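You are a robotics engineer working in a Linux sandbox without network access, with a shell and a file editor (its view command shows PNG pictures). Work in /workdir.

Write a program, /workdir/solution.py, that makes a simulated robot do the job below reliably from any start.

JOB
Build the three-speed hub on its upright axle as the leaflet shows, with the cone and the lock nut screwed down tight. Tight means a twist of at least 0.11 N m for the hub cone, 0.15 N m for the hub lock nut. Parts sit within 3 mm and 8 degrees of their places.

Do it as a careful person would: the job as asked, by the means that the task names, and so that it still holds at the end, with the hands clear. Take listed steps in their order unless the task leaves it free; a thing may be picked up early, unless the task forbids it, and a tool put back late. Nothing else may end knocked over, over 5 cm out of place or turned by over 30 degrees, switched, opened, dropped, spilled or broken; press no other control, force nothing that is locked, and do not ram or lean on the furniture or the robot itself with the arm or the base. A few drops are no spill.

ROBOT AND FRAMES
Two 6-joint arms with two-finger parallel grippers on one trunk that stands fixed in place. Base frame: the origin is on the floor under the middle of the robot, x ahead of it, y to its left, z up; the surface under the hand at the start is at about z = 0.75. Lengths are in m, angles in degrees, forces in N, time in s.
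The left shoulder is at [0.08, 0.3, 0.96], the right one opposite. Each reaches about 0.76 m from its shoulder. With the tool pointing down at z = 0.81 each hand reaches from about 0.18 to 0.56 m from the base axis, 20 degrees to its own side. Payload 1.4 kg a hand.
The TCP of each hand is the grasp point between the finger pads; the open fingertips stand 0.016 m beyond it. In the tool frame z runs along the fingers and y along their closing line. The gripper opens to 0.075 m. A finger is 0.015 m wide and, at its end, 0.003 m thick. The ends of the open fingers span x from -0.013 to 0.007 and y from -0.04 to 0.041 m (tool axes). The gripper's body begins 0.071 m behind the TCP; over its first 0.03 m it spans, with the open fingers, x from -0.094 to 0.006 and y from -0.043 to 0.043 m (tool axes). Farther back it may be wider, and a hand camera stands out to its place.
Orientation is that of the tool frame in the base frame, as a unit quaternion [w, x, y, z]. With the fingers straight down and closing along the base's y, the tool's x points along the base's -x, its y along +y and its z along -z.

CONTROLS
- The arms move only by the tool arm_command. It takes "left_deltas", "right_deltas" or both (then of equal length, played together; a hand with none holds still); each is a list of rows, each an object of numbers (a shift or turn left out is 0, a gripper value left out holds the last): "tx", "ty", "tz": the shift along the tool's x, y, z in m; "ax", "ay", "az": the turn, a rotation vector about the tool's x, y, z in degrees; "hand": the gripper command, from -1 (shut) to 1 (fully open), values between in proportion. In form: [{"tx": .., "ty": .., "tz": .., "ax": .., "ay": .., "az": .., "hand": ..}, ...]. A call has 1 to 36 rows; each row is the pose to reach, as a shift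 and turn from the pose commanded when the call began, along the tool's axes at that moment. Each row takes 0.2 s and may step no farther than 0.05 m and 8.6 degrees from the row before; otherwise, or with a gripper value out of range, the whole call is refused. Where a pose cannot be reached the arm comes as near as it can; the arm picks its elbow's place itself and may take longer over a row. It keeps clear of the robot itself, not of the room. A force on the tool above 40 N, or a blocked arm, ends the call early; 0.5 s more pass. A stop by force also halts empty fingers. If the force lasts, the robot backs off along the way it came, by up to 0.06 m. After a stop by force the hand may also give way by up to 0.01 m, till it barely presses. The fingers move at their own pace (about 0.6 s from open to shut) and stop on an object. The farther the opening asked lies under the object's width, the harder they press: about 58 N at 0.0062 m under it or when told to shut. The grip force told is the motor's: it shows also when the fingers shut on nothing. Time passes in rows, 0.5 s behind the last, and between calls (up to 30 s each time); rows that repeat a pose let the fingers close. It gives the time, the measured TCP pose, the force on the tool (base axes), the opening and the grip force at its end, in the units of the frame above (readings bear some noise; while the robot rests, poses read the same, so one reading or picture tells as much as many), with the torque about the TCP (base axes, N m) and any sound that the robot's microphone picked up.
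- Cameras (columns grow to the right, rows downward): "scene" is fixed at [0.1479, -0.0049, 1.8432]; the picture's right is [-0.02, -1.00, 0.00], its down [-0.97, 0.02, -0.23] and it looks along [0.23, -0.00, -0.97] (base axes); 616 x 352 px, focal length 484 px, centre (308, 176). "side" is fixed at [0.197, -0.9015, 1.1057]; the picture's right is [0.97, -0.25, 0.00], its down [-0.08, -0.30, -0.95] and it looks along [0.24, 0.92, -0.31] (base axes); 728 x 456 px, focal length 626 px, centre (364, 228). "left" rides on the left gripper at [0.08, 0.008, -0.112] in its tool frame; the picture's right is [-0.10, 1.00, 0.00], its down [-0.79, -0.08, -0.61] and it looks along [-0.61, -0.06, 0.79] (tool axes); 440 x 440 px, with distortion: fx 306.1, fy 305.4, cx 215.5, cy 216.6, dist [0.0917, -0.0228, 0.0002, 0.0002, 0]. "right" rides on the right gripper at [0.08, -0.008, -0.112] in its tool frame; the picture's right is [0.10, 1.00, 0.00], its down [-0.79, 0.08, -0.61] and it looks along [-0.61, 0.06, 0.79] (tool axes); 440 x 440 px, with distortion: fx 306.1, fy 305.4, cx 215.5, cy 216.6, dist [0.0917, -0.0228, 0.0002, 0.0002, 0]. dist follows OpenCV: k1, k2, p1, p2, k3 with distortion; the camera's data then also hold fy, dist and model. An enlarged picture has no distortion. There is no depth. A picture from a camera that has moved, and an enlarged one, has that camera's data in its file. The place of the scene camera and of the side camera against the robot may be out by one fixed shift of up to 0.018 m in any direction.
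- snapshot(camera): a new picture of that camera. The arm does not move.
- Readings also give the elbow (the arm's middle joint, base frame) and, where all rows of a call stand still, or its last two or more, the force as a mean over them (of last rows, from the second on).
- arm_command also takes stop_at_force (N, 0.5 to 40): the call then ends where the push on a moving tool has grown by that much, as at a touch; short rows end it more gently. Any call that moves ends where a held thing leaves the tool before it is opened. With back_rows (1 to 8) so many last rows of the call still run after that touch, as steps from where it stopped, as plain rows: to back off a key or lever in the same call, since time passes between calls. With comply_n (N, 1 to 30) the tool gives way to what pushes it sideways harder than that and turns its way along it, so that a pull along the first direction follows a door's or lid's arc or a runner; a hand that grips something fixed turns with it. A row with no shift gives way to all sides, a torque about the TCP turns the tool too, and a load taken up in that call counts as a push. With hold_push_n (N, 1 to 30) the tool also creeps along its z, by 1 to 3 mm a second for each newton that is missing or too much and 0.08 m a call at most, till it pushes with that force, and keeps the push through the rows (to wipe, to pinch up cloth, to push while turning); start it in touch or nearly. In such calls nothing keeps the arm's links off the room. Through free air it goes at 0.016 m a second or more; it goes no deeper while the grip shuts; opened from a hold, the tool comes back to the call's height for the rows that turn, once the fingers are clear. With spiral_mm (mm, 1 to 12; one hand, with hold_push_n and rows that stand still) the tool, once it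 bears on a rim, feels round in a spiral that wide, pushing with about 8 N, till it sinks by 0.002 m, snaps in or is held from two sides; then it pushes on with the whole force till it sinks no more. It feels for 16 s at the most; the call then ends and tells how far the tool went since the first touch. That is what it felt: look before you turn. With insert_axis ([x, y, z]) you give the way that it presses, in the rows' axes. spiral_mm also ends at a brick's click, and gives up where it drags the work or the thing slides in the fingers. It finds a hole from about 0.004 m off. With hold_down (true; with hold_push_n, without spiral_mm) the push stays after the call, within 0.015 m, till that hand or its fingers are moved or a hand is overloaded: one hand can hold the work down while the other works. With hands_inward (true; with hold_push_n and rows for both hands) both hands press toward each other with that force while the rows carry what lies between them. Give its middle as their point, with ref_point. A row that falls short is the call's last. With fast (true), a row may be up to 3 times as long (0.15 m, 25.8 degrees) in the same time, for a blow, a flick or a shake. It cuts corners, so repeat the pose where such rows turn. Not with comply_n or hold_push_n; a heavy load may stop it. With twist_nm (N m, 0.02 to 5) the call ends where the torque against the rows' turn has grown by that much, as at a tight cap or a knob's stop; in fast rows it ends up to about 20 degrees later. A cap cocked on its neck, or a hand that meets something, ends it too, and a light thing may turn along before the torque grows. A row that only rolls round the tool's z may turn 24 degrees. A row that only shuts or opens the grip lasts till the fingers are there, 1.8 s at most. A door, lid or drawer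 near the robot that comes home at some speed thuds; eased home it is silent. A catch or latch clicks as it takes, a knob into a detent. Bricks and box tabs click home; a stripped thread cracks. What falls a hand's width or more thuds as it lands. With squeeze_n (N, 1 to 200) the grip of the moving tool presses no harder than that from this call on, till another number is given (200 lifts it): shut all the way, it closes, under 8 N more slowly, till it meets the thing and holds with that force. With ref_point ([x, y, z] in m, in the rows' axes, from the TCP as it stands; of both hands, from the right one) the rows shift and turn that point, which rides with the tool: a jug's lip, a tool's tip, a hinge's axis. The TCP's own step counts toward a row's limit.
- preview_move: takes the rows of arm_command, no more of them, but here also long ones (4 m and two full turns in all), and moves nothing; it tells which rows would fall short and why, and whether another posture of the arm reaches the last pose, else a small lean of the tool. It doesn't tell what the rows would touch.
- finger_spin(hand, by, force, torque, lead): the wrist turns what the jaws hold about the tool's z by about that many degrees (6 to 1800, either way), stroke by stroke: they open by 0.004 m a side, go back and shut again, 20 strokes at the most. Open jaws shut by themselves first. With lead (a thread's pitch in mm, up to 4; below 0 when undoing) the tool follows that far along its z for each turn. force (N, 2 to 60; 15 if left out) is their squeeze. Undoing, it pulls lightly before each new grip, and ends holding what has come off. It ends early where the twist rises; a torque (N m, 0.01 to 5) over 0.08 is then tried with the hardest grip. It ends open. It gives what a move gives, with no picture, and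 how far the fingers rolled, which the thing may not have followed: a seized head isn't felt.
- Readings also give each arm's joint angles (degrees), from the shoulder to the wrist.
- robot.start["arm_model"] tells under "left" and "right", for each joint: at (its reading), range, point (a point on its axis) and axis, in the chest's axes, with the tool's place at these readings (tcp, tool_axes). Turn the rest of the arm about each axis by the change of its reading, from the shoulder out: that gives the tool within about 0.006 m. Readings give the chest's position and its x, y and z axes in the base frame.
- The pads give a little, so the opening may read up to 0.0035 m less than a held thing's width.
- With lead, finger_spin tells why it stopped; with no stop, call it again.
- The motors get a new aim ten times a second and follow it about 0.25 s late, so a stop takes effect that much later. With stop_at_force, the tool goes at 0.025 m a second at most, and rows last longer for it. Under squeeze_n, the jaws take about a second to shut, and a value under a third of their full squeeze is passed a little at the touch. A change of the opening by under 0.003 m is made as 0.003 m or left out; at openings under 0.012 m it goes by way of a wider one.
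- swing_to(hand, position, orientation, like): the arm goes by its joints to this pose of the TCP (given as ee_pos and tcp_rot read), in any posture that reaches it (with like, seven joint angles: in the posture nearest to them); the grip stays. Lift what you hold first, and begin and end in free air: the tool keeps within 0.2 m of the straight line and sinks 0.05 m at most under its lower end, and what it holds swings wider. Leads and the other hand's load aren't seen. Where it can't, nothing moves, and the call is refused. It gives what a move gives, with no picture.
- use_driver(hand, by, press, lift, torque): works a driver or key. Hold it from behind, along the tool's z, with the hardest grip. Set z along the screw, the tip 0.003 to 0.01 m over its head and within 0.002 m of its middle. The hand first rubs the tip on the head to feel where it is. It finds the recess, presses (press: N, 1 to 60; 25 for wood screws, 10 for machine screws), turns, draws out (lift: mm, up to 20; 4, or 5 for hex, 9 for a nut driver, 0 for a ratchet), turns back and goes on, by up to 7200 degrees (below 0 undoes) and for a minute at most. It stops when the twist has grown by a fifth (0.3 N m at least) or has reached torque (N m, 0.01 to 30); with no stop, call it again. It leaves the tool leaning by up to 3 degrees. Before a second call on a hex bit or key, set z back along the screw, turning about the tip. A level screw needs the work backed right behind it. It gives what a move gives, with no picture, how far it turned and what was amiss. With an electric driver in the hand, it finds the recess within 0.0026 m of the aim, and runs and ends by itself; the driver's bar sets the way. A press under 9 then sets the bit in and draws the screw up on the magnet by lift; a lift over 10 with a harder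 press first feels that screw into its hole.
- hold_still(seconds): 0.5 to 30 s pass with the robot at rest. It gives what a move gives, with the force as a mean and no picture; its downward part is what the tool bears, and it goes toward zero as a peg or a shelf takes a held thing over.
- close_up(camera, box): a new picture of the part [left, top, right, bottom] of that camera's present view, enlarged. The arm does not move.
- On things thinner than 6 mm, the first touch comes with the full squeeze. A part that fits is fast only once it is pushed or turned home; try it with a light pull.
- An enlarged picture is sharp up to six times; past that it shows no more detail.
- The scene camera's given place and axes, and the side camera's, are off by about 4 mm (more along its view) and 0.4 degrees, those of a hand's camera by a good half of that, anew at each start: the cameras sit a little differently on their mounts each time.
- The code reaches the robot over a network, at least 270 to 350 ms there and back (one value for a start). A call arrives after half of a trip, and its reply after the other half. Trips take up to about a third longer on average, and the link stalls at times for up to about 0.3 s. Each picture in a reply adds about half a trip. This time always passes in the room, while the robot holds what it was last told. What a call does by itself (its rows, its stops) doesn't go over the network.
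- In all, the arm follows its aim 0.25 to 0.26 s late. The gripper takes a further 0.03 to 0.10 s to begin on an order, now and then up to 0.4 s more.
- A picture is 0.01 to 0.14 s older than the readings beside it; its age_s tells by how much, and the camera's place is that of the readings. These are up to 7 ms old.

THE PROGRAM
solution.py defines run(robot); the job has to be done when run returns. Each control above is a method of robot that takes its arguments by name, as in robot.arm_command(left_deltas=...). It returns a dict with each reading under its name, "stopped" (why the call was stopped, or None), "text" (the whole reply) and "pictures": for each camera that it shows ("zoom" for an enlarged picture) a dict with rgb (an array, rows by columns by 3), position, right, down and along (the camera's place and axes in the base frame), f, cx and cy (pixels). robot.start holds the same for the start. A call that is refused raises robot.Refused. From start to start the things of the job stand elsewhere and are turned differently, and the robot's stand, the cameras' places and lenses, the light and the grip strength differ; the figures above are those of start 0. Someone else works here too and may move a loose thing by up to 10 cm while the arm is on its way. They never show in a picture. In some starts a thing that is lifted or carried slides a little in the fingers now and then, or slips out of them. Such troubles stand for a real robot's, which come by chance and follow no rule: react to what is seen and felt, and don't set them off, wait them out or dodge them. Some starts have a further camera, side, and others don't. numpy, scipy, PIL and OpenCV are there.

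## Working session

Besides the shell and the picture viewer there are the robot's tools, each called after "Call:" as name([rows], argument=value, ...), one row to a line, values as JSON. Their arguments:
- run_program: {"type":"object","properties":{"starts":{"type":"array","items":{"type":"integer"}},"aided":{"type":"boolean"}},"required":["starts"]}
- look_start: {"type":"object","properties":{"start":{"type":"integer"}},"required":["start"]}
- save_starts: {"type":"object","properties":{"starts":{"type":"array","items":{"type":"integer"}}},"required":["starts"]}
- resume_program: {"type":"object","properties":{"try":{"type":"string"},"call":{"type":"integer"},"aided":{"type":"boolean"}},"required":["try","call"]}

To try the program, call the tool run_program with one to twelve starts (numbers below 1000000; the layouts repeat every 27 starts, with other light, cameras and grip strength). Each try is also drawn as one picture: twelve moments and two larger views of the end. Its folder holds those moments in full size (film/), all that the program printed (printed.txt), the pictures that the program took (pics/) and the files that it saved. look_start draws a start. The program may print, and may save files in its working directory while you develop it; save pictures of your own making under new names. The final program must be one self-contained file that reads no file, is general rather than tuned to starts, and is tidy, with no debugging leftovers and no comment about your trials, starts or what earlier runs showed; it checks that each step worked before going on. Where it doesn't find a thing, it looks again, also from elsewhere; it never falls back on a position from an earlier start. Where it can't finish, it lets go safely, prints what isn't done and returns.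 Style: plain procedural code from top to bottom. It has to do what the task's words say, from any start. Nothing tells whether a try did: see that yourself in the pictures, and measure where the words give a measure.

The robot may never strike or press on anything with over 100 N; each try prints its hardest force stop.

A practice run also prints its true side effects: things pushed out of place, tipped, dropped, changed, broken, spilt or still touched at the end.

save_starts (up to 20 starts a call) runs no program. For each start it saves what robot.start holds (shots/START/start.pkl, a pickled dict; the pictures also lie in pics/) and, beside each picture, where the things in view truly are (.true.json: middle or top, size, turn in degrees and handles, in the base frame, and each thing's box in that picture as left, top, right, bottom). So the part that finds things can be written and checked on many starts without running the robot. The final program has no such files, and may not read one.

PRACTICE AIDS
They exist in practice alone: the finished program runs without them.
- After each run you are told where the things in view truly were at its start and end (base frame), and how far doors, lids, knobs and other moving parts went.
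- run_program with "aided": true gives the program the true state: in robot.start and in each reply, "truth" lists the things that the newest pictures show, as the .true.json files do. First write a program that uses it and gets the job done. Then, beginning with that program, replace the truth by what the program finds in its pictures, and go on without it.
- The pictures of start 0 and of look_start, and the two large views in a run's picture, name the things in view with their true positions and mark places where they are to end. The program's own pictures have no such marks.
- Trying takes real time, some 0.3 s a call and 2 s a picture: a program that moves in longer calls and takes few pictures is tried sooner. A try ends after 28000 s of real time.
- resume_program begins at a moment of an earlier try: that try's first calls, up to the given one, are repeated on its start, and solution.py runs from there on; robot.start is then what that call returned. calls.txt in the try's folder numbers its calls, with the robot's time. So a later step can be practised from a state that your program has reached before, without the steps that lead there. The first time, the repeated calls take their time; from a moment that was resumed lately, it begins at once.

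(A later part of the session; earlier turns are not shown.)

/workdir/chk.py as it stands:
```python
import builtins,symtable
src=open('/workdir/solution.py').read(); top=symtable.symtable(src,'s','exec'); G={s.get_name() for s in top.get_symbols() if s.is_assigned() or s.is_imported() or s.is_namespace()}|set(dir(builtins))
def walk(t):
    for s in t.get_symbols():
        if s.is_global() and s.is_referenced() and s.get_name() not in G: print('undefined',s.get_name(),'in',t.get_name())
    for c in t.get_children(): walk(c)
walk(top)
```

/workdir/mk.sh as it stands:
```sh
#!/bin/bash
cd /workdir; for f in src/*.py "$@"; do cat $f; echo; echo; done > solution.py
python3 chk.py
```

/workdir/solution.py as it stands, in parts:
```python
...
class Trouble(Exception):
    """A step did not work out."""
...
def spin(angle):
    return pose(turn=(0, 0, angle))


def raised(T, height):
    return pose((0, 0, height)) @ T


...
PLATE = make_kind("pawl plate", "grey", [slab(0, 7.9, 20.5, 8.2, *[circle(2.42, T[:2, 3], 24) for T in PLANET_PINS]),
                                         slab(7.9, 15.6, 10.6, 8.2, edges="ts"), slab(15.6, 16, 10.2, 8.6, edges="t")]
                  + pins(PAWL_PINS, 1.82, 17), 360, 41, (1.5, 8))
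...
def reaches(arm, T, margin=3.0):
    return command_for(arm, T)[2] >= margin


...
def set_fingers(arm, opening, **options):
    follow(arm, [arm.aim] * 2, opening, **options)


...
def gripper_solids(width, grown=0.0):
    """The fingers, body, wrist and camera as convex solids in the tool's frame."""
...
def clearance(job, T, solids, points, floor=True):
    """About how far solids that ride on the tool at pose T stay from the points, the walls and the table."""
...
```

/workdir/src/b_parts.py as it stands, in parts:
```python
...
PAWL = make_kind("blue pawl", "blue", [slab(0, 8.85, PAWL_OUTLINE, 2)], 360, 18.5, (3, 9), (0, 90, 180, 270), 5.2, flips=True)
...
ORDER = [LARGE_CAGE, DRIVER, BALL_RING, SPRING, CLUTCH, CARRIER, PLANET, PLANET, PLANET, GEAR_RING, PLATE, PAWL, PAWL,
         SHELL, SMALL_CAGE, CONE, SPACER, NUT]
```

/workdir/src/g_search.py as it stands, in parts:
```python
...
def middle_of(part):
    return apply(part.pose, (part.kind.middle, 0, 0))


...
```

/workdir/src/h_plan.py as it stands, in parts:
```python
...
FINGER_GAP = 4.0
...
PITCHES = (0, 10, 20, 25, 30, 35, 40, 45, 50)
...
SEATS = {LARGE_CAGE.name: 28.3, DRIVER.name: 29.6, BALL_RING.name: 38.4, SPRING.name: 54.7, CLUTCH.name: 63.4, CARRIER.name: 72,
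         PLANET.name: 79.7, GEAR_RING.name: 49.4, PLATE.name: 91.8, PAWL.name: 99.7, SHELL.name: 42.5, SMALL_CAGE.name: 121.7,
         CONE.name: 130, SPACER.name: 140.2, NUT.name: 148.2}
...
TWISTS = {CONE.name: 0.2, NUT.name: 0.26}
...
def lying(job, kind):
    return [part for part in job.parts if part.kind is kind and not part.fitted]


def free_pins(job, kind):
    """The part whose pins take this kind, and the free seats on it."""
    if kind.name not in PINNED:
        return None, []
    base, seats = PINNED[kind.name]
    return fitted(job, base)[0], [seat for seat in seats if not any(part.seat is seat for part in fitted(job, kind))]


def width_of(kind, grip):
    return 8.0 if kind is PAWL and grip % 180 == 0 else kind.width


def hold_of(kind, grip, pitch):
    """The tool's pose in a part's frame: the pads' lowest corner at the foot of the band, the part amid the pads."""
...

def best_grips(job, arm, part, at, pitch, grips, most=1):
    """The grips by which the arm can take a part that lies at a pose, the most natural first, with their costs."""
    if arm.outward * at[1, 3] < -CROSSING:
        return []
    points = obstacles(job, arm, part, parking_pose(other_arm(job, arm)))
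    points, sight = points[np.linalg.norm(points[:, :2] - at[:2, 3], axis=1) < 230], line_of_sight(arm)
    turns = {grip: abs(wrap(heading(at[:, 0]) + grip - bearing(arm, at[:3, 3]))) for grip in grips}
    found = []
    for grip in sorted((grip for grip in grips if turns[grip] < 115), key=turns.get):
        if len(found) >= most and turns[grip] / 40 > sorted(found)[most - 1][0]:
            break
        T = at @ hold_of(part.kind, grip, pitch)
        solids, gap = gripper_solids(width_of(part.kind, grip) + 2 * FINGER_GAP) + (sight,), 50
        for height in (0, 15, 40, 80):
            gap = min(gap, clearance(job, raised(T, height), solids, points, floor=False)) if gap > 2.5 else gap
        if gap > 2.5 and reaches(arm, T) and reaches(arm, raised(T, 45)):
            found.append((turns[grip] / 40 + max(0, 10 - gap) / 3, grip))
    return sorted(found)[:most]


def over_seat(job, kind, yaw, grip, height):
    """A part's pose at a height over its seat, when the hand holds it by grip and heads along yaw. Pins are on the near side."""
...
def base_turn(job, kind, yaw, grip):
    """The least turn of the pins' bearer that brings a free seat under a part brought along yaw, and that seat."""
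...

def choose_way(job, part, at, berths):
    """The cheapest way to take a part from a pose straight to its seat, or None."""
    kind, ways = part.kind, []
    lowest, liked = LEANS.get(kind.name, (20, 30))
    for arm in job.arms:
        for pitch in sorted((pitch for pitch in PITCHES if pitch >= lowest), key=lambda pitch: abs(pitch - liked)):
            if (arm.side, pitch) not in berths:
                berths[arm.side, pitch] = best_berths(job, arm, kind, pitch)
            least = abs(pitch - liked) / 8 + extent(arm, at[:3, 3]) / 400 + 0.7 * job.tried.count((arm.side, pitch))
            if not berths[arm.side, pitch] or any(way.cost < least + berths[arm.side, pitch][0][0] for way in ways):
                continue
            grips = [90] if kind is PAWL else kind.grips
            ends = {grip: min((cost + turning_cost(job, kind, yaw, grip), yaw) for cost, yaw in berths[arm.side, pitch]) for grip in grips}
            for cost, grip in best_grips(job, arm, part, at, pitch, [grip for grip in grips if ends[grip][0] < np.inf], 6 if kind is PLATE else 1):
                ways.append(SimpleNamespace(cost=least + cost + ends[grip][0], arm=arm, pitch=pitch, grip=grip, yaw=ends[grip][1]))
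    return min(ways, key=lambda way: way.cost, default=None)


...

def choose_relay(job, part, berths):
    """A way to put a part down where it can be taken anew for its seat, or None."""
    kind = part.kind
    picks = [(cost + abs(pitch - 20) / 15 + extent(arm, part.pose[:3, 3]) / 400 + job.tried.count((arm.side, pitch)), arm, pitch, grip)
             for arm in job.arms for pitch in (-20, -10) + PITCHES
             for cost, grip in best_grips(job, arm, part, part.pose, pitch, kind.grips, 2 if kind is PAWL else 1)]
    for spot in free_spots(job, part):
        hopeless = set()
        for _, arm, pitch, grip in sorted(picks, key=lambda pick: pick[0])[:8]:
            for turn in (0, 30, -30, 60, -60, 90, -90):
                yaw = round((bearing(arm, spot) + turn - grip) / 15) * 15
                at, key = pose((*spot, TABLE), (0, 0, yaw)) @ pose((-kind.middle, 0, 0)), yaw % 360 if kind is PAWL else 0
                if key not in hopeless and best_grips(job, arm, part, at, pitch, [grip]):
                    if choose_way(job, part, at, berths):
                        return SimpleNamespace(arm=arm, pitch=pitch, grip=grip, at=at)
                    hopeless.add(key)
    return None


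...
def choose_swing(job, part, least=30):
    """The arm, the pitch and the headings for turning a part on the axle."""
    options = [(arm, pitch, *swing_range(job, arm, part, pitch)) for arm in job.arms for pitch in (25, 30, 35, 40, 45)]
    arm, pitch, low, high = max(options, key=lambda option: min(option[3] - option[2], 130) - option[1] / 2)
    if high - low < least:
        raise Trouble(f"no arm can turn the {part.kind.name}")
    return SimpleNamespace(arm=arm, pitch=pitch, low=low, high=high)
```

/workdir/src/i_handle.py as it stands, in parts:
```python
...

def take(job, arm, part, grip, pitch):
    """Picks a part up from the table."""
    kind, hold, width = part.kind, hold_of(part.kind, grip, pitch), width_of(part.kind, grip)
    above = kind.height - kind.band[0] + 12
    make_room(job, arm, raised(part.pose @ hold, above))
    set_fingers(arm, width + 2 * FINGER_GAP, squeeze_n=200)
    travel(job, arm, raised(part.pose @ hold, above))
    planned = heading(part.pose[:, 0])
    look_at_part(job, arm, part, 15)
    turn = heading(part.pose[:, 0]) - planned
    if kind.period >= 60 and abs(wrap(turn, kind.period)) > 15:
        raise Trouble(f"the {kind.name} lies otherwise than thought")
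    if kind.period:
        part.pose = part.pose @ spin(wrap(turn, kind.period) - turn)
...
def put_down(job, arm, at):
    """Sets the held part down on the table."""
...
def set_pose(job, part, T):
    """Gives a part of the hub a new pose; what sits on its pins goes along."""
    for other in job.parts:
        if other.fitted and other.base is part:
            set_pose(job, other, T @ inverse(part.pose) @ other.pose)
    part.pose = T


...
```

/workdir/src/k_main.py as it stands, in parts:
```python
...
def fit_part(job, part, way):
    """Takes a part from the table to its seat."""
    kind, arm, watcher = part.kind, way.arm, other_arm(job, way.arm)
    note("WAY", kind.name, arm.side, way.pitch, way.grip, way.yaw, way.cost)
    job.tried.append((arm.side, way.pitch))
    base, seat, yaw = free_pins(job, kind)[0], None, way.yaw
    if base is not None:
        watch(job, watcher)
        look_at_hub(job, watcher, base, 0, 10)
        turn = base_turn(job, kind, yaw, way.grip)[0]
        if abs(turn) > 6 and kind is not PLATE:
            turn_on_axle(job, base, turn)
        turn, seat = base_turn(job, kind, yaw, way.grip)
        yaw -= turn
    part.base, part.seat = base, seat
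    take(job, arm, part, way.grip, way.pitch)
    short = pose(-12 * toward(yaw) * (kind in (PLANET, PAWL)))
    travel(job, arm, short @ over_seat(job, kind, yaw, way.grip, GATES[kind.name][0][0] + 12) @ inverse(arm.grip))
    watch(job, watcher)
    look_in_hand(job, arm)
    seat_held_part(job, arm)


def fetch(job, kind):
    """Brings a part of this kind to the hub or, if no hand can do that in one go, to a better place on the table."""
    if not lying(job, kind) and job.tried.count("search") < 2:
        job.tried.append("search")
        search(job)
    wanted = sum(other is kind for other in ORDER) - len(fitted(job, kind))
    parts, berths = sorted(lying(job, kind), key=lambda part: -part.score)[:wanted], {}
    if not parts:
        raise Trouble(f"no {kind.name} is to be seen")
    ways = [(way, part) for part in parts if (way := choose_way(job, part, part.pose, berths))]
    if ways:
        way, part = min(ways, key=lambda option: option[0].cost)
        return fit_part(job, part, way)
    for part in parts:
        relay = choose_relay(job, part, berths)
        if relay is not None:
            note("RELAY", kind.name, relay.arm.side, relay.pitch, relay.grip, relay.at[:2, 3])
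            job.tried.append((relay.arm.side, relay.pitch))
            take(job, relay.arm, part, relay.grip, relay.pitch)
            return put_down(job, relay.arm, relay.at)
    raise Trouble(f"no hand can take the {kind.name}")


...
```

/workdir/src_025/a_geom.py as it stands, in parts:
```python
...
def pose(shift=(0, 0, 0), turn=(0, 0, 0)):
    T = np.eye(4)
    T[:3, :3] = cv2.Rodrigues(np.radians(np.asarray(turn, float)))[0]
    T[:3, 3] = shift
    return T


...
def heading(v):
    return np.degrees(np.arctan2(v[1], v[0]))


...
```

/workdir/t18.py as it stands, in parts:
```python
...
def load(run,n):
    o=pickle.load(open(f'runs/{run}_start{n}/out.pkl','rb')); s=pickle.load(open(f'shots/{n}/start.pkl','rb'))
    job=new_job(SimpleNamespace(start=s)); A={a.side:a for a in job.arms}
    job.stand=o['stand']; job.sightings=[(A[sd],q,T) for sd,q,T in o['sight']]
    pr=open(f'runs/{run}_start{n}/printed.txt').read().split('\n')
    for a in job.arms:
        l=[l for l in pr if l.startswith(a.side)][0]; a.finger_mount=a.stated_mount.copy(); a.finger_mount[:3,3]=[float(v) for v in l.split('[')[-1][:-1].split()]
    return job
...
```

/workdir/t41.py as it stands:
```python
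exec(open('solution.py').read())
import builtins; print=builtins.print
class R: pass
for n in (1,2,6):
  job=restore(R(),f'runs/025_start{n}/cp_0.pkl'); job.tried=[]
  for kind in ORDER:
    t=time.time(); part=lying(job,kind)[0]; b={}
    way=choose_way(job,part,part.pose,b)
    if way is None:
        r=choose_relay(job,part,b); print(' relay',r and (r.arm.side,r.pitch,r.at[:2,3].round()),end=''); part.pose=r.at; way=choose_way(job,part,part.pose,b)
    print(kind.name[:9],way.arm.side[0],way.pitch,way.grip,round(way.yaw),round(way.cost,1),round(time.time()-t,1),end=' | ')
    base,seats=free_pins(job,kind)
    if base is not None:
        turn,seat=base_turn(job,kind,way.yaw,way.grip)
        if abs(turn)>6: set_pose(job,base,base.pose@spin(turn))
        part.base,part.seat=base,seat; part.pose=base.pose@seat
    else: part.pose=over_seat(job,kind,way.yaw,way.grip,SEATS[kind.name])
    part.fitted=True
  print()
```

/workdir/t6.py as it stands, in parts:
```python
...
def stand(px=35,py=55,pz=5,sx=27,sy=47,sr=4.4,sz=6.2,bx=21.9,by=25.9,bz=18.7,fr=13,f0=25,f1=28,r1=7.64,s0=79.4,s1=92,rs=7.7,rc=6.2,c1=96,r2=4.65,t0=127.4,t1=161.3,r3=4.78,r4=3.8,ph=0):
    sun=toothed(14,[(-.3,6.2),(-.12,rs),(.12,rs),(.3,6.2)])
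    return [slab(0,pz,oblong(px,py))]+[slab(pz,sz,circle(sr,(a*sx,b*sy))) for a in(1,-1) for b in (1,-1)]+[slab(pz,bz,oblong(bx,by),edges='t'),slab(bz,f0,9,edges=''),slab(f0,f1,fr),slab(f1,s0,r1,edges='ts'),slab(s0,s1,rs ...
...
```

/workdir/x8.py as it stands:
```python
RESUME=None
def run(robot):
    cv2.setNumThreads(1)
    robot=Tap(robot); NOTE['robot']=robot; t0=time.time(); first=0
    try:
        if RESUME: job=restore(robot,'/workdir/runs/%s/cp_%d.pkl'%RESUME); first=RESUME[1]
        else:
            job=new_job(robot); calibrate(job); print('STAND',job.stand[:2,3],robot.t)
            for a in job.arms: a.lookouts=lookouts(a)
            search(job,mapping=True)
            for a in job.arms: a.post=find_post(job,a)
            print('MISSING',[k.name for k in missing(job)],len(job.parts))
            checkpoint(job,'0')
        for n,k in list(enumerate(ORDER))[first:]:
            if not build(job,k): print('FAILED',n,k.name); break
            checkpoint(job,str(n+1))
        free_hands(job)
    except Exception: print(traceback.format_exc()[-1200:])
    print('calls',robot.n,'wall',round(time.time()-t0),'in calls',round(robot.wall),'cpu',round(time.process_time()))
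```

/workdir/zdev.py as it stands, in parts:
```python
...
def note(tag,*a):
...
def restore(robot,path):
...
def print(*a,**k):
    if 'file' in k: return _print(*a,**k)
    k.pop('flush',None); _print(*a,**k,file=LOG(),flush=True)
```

```bash
cd /workdir && cat > t42.py <<'E'
exec(open('t41.py').read().split("for n in")[0])
job=restore(R(),f'runs/025_start1/cp_0.pkl'); job.tried=[]
print(job.stand[:2,3],job.table.ravel(),[w.corners.min(0) for w in job.walls[3:]],job.leaflet[0].corners[:8:2].round())
for p in job.parts: print(p.kind.name,middle_of(p)[:2].round(),round(heading(p.pose[:,0])))
job.parts=[p for p in job.parts if p.kind in ORDER[11:]]
for part in lying(job,PAWL):
    for arm in job.arms:
        print(arm.side,[(pitch,[(round(c,1),g) for c,g in best_grips(job,arm,part,part.pose,pitch,PAWL.grips,4)]) for pitch in (-20,-10)+PITCHES])
E
python3 t42.py
```

```text
[437.57  -7.67] [ 170. -660.  880.  480.] [array([-400.,  480.,    0.]), array([  880., -2000.,     0.])] [[ 622. -289.  750.]
 [ 874. -307.  750.]
 [ 734. -297. 1020.]
 [ 774. -300. 1020.]]
pawl plate [ 510. -359.] 11
green spacer [ 319. -385.] 0
hub cone [ 364. -213.] 0
sliding clutch [495. -37.] 25
small ball cage [ 443. -169.] 0
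lock nut [ 519. -100.] 3
planet gear [402. -76.] 14
brass ball ring [323. 385.] 0
sprocket driver [456. 131.] -2
red spring [582. 261.] 0
hub shell [ 325. -280.] 0
planet gear [ 292. -207.] 16
gear ring [286. 107.] 0
planet carrier [389. 295.] 58
large ball cage [222. 259.] 0
planet gear [500. 331.] 22
blue pawl [ 512. -271.] 106
blue pawl [394.  20.] 109
right [(-20, [(np.float64(1.9), 180), (np.float64(2.6), 0)]), (-10, [(np.float64(1.9), 180), (np.float64(2.6), 0)]), (0, [(np.float64(0.3), 270), (np.float64(1.9), 180), (np.float64(2.6), 0)]), (10, [(np.float64(0.3), 270), (np.float64(1.9), 180), (np.float64(2.6), 0)]), (20, [(np.float64(0.3), 270), (np.float64(1.9), 180), (np.float64(2.6), 0)]), (25, [(np.float64(0.3), 270), (np.float64(1.9), 180), (np.float64(2.6), 0)]), (30, [(np.float64(1.7), 270), (np.float64(1.9), 180), (np.float64(2.6), 0)]), (35, [(np.float64(1.9), 180), (np.float64(2.6), 0)]), (40, [(np.float64(1.9), 180)]), (45, [(np.float64(1.9), 180)]), (50, [(np.float64(1.9), 180)])]
left [(-20, []), (-10, []), (0, []), (10, []), (20, []), (25, []), (30, []), (35, []), (40, []), (45, []), (50, [])]
right [(-20, []), (-10, []), (0, []), (10, []), (20, []), (25, []), (30, []), (35, []), (40, []), (45, []), (50, [])]
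left [(-20, []), (-10, []), (0, []), (10, []), (20, []), (25, []), (30, []), (35, []), (40, []), (45, []), (50, [])]
```

```bash
cd /workdir && python3 - <<'E'
import json,glob,numpy as np
d=json.load(open('shots/1/pics/000_scene.true.json')); print(str(d)[:600])
E
```

```text
{'time_s': 0.0, 'things': [{'name': 'large hub ball cage', 'centre': [0.229, 0.26, 0.753], 'size': [0.026, 0.026, 0.007], 'yaw': -20.0, 'tilt': 0, 'foot_top_z': [0.75, 0.757], 'box': [269, 106, 277, 114]}, {'name': 'sprocket driver', 'centre': [0.463, 0.133, 0.762], 'size': [0.06, 0.058, 0.025], 'yaw': 166.0, 'tilt': 0, 'foot_top_z': [0.75, 0.775], 'box': [339, 130, 358, 147]}, {'name': 'brass ball ring', 'centre': [0.33, 0.386, 0.756], 'size': [0.056, 0.056, 0.012], 'yaw': 57.0, 'tilt': 0, 'foot_top_z': [0.75, 0.762], 'box': [294, 73, 310, 87]}, {'name': 'red clutch spring', 'centre': [0.591,
```

```bash
cd /workdir && cat > lay.py <<'E'
import json,glob,numpy as np,pickle
def layout(n):
    seen={}
    for f in glob.glob(f'/workdir/shots/{n}/pics/*.true.json'):
        for t in json.load(open(f))['things']:
            if 'centre' in t: seen[(t['name'],tuple(t['centre'][:2]))]=t
    return list(seen.values())
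if __name__=='__main__':
    for t in layout(1): print(t['name'],t['centre'],t['size'],t['yaw'])
    for n in range(27):
        L=layout(n); P=[t for t in L if max(t['size'])<.1 and t['centre'][0]>.15]
        gaps=sorted((np.hypot(*np.subtract(a['centre'],b['centre'])[:2])*1000-500*max(a['size'][:2])-500*max(b['size'][:2])) for i,a in enumerate(P) for b in P[:i])
        print(n,len(P),np.round(gaps[:3]),end='; ')
E
python3 lay.py
```

```text
large hub ball cage [0.229, 0.26, 0.753] [0.026, 0.026, 0.007] -20.0
sprocket driver [0.463, 0.133, 0.762] [0.06, 0.058, 0.025] 166.0
brass ball ring [0.33, 0.386, 0.756] [0.056, 0.056, 0.012] 57.0
red clutch spring [0.591, 0.263, 0.754] [0.023, 0.022, 0.009] 163.0
sliding clutch [0.502, -0.035, 0.754] [0.034, 0.034, 0.008] -65.0
planet carrier [0.396, 0.297, 0.764] [0.041, 0.04, 0.027] 58.0
toothed gear ring [0.294, 0.108, 0.771] [0.049, 0.049, 0.042] -141.0
pawl plate [0.519, -0.356, 0.759] [0.041, 0.041, 0.017] 11.0
hub shell [0.334, -0.277, 0.792] [0.072, 0.072, 0.084] 92.0
small hub ball cage [0.451, -0.165, 0.753] [0.022, 0.022, 0.007] -147.0
green axle spacer [0.327, -0.382, 0.754] [0.02, 0.02, 0.008] -96.0
planet gear [0.301, -0.204, 0.756] [0.013, 0.012, 0.012] 33.0
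planet gear [0.41, -0.072, 0.756] [0.013, 0.012, 0.012] 57.0
planet gear [0.507, 0.334, 0.756] [0.013, 0.012, 0.012] 39.0
blue pawl [0.403, 0.023, 0.755] [0.008, 0.019, 0.009] 11.0
blue pawl [0.515, -0.265, 0.755] [0.008, 0.019, 0.009] 7.0
0 16 [30. 32. 37.]; 1 16 [38. 59. 61.]; 2 16 [26. 34. 35.]; 3 16 [39. 41. 42.]; 4 16 [23. 31. 34.]; 5 16 [35. 43. 46.]; 6 16 [21. 34. 43.]; 7 16 [16. 35. 40.]; 8 16 [35. 38. 56.]; 9 16 [42. 42. 48.]; 10 16 [24. 45. 46.]; 11 16 [28. 32. 46.]; 12 15 [22. 35. 43.]; 13 16 [21. 24. 31.]; 14 16 [27. 35. 35.]; 15 16 [32. 40. 43.]; 16 16 [31. 34. 35.]; 17 16 [37. 38. 42.]; 18 16 [23. 41. 46.]; 19 16 [32. 33. 47.]; 20 16 [29. 37. 38.]; 21 16 [18. 32. 32.]; 22 16 [25. 31. 38.]; 23 15 [32. 36. 39.]; 24 16 [31. 36. 36.]; 25 16 [ 9. 30. 34.]; 26 16 [28. 35. 45.]; 
```

```bash
cd /workdir && for n in 1 2 6; do awk '/WAY|RELAY/{f=1} f&&/ look /{sub(/.*\[/,"");printf "%.1f,%.1f  ",$1,$2; f=0}' runs/025_start$n/log.txt; echo; done
```

```text
-1.9,-0.8  1.3,-0.8  0.1,-0.8  -0.6,-1.5  
1.2,-0.2  1.9,1.2  0.3,-1.4  -0.2,1.4  -1.6,0.7  -0.9,1.5  0.7,-0.0  -1.1,0.1  29.7,-0.2  0.1,0.5  -0.5,1.2  2.5,1.6  0.4,-0.3  0.2,-0.4  1.0,-1.3  1.6,-0.1  2.6,0.4  2.6,-1.6  -2.5,-1.4  
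2.3,-2.2  0.6,-4.1  1.9,0.0  0.5,1.1  1.1,-1.1  1.7,-2.3  0.8,-1.2  
```

```bash
cd /workdir && python3 - <<'E'
def sub(f,a,b,n=1):
    s=open('src/'+f).read(); assert s.count(a)>=1,(f,a); open('src/'+f,'w').write(s.replace(a,b) if n==0 else s.replace(a,b,n))
sub('h_plan.py','''def best_grips(job, arm, part, at, pitch, grips, most=1):
    """The grips by which the arm can take a part that lies at a pose, the most natural first, with their costs."""
''','''def best_grips(job, arm, part, at, pitch, grips, most=1, gap=FINGER_GAP):
    """The grips by which the arm can take a part that lies at a pose, the most natural first, with their costs.

    The fingers come down with that gap to the part, and need about as much room on their outside.
    """
''')
sub('h_plan.py','''        solids, gap = gripper_solids(width_of(part.kind, grip) + 2 * FINGER_GAP) + (sight,), 50
        for height in (0, 15, 40, 80):
            gap = min(gap, clearance(job, raised(T, height), solids, points, floor=False)) if gap > 2.5 else gap
        if gap > 2.5 and reaches(arm, T) and reaches(arm, raised(T, 45)):
            found.append((turns[grip] / 40 + max(0, 10 - gap) / 3, grip))
''','''        solids, room = gripper_solids(width_of(part.kind, grip) + 2 * gap) + (sight,), 50
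        for height in (0, 15, 40, 80):
            room = min(room, clearance(job, raised(T, height), solids, points, floor=False)) if room > gap - 1.5 else room
        if room > gap - 1.5 and reaches(arm, T) and reaches(arm, raised(T, 45)):
            found.append((turns[grip] / 40 + max(0, 10 - room) / 3, grip))
''')
sub('h_plan.py','def choose_way(job, part, at, berths):','def choose_way(job, part, at, berths, gap=FINGER_GAP):')
sub('h_plan.py','''            for cost, grip in best_grips(job, arm, part, at, pitch, [grip for grip in grips if ends[grip][0] < np.inf], 6 if kind is PLATE else 1):
                ways.append(SimpleNamespace(cost=least + cost + ends[grip][0], arm=arm, pitch=pitch, grip=grip, yaw=ends[grip][1]))''',
'''            grips = [grip for grip in grips if ends[grip][0] < np.inf]
            for cost, grip in best_grips(job, arm, part, at, pitch, grips, 6 if kind is PLATE else 1, gap):
                ways.append(SimpleNamespace(cost=least + cost + ends[grip][0], arm=arm, pitch=pitch, grip=grip, gap=gap, yaw=ends[grip][1]))''')
sub('h_plan.py','def choose_relay(job, part, berths):','def choose_relay(job, part, berths, gap):')
sub('h_plan.py','2 if kind is PAWL else 1)]','2 if kind is PAWL else 1, gap)]')
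sub('h_plan.py','grip=grip, at=at)','grip=grip, gap=gap, at=at)')
sub('i_handle.py','''def take(job, arm, part, grip, pitch):
    """Picks a part up from the table."""
    kind, hold, width = part.kind, hold_of(part.kind, grip, pitch), width_of(part.kind, grip)
''','''def take(job, part, way):
    """Picks a part up from the table."""
    arm, kind = way.arm, part.kind
    hold, width = hold_of(kind, way.grip, way.pitch), width_of(kind, way.grip)
    job.tried.append((arm.side, way.pitch))
''')
sub('i_handle.py','set_fingers(arm, width + 2 * FINGER_GAP, squeeze_n=200)','set_fingers(arm, width + 2 * way.gap, squeeze_n=200)')
sub('k_main.py','''    job.tried.append((arm.side, way.pitch))
''','')
sub('k_main.py','take(job, arm, part, way.grip, way.pitch)','take(job, part, way)')
s=open('src/k_main.py').read()
a=s.index('    ways = [(way, part)'); b=s.index('    raise Trouble(f"no hand can take')
s=s[:a]+'''    for gap in (FINGER_GAP, 2.5, 1.5):
        ways = [(way, part) for part in parts if (way := choose_way(job, part, part.pose, berths, gap))]
        if ways:
            way, part = min(ways, key=lambda option: option[0].cost)
            return fit_part(job, part, way)
        for part in parts:
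            if relay := choose_relay(job, part, berths, gap):
                note("RELAY", kind.name, relay.arm.side, relay.pitch, relay.grip, gap, relay.at[:2, 3])
                take(job, part, relay)
                return put_down(job, relay.arm, relay.at)
'''+s[b:]
s=s.replace('way.pitch, way.grip, way.yaw, way.cost)','way.pitch, way.grip, way.gap, way.yaw, way.cost)')
open('src/k_main.py','w').write(s)
E
./mk.sh zdev.py x8.py; cat > t41.py <<'E'
exec(open('solution.py').read())
import builtins,sys,glob; print=builtins.print
class R: pass
def dry(path,verbose=False):
  job=restore(R(),path); job.tried=[]; out=[]; T0=time.time()
  for kind in ORDER:
    t=time.time(); parts=sorted(lying(job,kind),key=lambda p:-p.score); b={}; way=None
    for gap in (4,2.5,1.5):
        ways=[(w,p) for p in parts if (w:=choose_way(job,p,p.pose,b,gap))]
        if ways: way,part=min(ways,key=lambda o:o[0].cost); break
        for part in parts:
            if r:=choose_relay(job,part,b,gap):
                out.append(f'R:{kind.name}:{r.arm.side[0]}{r.pitch}'+('' if gap==4 else f' GAP{gap}')); part.pose=r.at; way=choose_way(job,part,part.pose,b); break
        if way: break
    if not way: out.append('NONE '+kind.name); job.parts=[p for p in job.parts if not parts or p is not parts[0]]; continue
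    if way.gap<4: out.append(f'GAP{way.gap} '+kind.name)
    if verbose: print(kind.name[:9],way.arm.side[0],way.pitch,way.grip,round(way.yaw),round(way.cost,1),round(time.time()-t,1),end=' | ')
    base,seats=free_pins(job,kind)
    if base is not None:
        turn,seat=base_turn(job,kind,way.yaw,way.grip)
        if abs(turn)>6: set_pose(job,base,base.pose@spin(turn)); sw=choose_swing(job,base)
        part.base,part.seat=base,seat; part.pose=base.pose@seat
    else: part.pose=over_seat(job,kind,way.yaw,way.grip,SEATS[kind.name])
    part.fitted=True
    if kind.name in TWISTS: sw=choose_swing(job,part); out.append('%s%d:%d'%(sw.arm.side[0],sw.pitch,sw.high-sw.low))
  print(path.split('/')[1],round(time.time()-T0),*out,sep=' | ',flush=True)
if __name__=='__main__':
  for path in sys.argv[1:]: dry(path)
E
python3 t41.py runs/025_start*/cp_0.pkl
```

```text
025_start1 | 15 | R:large ball cage:l-10 | R:sliding clutch:r10 | R:blue pawl:r20 | R:blue pawl:r45 GAP1.5 | r25:150 | r25:150
025_start2 | 13 | R:blue pawl:r10 | r25:150 | r25:150
025_start6 | 13 | r25:150 | r25:150
```

```bash
cd /workdir && grep CHECKPOINT runs/025_start6/log.txt | tail -2; sed -i "s/^RESUME=None/RESUME=None; LAST=18/; s/\[first:\]/[first:LAST]/" x8.py && sed "s/^RESUME=None; LAST=18/RESUME=('025_start6',6); LAST=8/" x8.py > x9.py && ./mk.sh zdev.py x9.py
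```

```text
CHECKPOINT 5 call 358 t 463.5
CHECKPOINT 6 call 409 t 525.1
```

Call:
resume_program(try="025_start6", call=409)

```text
start 6: the program ran to its end; ended at 704 s after 140 calls; force stops 0; side effects: none; picture: runs/026_start6/film.png
truly, at the start (base frame, m): large hub ball cage middle [0.432, 0.305, 0.753], turned -77.0 degrees; sprocket driver middle [0.313, 0.014, 0.762], turned 10.0 degrees; brass ball ring middle [0.366, 0.253, 0.756], turned 87.0 degrees; red clutch spring middle [0.284, 0.392, 0.754], turned 100.0 degrees; sliding clutch middle [0.286, 0.185, 0.754], turned 147.0 degrees; planet carrier middle [0.32, 0.108, 0.764], turned 111.0 degrees; toothed gear ring middle [0.411, -0.172, 0.771], turned -1.0 degrees; pawl plate middle [0.402, -0.332, 0.759], turned 14.0 degrees; hub shell middle [0.519, -0.002, 0.792], turned -135.0 degrees; small hub ball cage middle [0.348, -0.259, 0.753], turned 180.0 degrees; green axle spacer middle [0.567, -0.221, 0.754], turned -161.0 degrees; planet gear middle [0.403, -0.067, 0.756], turned -25.0 degrees; planet gear middle [0.553, 0.388, 0.756], turned -40.0 degrees; planet gear middle [0.443, 0.14, 0.756], turned 110.0 degrees; blue pawl middle [0.408, -0.117, 0.755], turned -121.0 degrees; blue pawl middle [0.486, -0.425, 0.755], turned 84.0 degrees
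truly, at the end (base frame, m): large hub ball cage middle [0.445, -0.005, 0.782], turned -96.0 degrees; sprocket driver middle [0.445, -0.005, 0.793], turned 39.0 degrees; brass ball ring middle [0.445, -0.005, 0.795], turned 78.0 degrees; red clutch spring middle [0.445, -0.005, 0.81], turned 19.0 degrees; sliding clutch middle [0.445, -0.005, 0.819], turned 91.0 degrees; planet carrier middle [0.445, -0.005, 0.836], turned -167.0 degrees; toothed gear ring middle [0.411, -0.172, 0.771], turned -1.0 degrees; pawl plate middle [0.402, -0.332, 0.759], turned 14.0 degrees; hub shell middle [0.519, -0.002, 0.792], turned -135.0 degrees; small hub ball cage middle [0.348, -0.259, 0.753], turned 180.0 degrees; green axle spacer middle [0.567, -0.221, 0.754], turned -161.0 degrees; planet gear middle [0.403, -0.067, 0.756], turned -25.0 degrees; planet gear middle [0.432, -0.001, 0.837], turned -68.0 degrees; planet gear middle [0.448, -0.019, 0.837], turned 165.0 degrees; blue pawl middle [0.408, -0.117, 0.755], turned -121.0 degrees; blue pawl middle [0.486, -0.425, 0.755], turned 84.0 degrees
```

```bash
cd /workdir && ./mk.sh zdev.py x8.py; grep -vE "measure|anchor" runs/026_start6/log.txt | cut -c1-150 | sed -n '1,200p' | grep -E "WAY|stroke|lower|adrift|wiggle"
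```

```text
409 528 WAY planet gear right 40 30 4.0 36.41 2.55
426 550 adrift right False [-1.83 -1.21 -7.1 -0.6 0.33 -0.11]
464 590 lower 94 [0.3 0.9 103.3 1.] [0.5 0.5 101.7 1.4] [0.3 0.9 99.2 2.7] [0.1 0.1 96. 1.5] [0.2 -0.3 93.8 1.5]
466 592 lower 81.76 [0.2 0.6 82.7 1.1] [0. 0.4 80.5 1.3]
473 599 WAY planet gear left 40 350 4.0 -18.78 3.78
483 620 stroke 58.3 [-0.1, 0.01, -0.09] [3.4, 2.7, 0.1] 39.9 [-0.04 -1.95 0.94 -0.08 -0.03 -0.19] None
499 643 adrift left False [-2.51 -1.57 -5.22 -0.02 0.37 -0.04]
536 685 lower 94 [0.1 -0.9 101.5 0.7] [0. -1. 99.4 1.4] [-0. -0.3 95.7 0.7] [-0. -0.7 94.2 1.8]
538 687 lower 80.18 [0.3 -0. 84. 0.] [0.5 -0.1 80.1 1.9]
```

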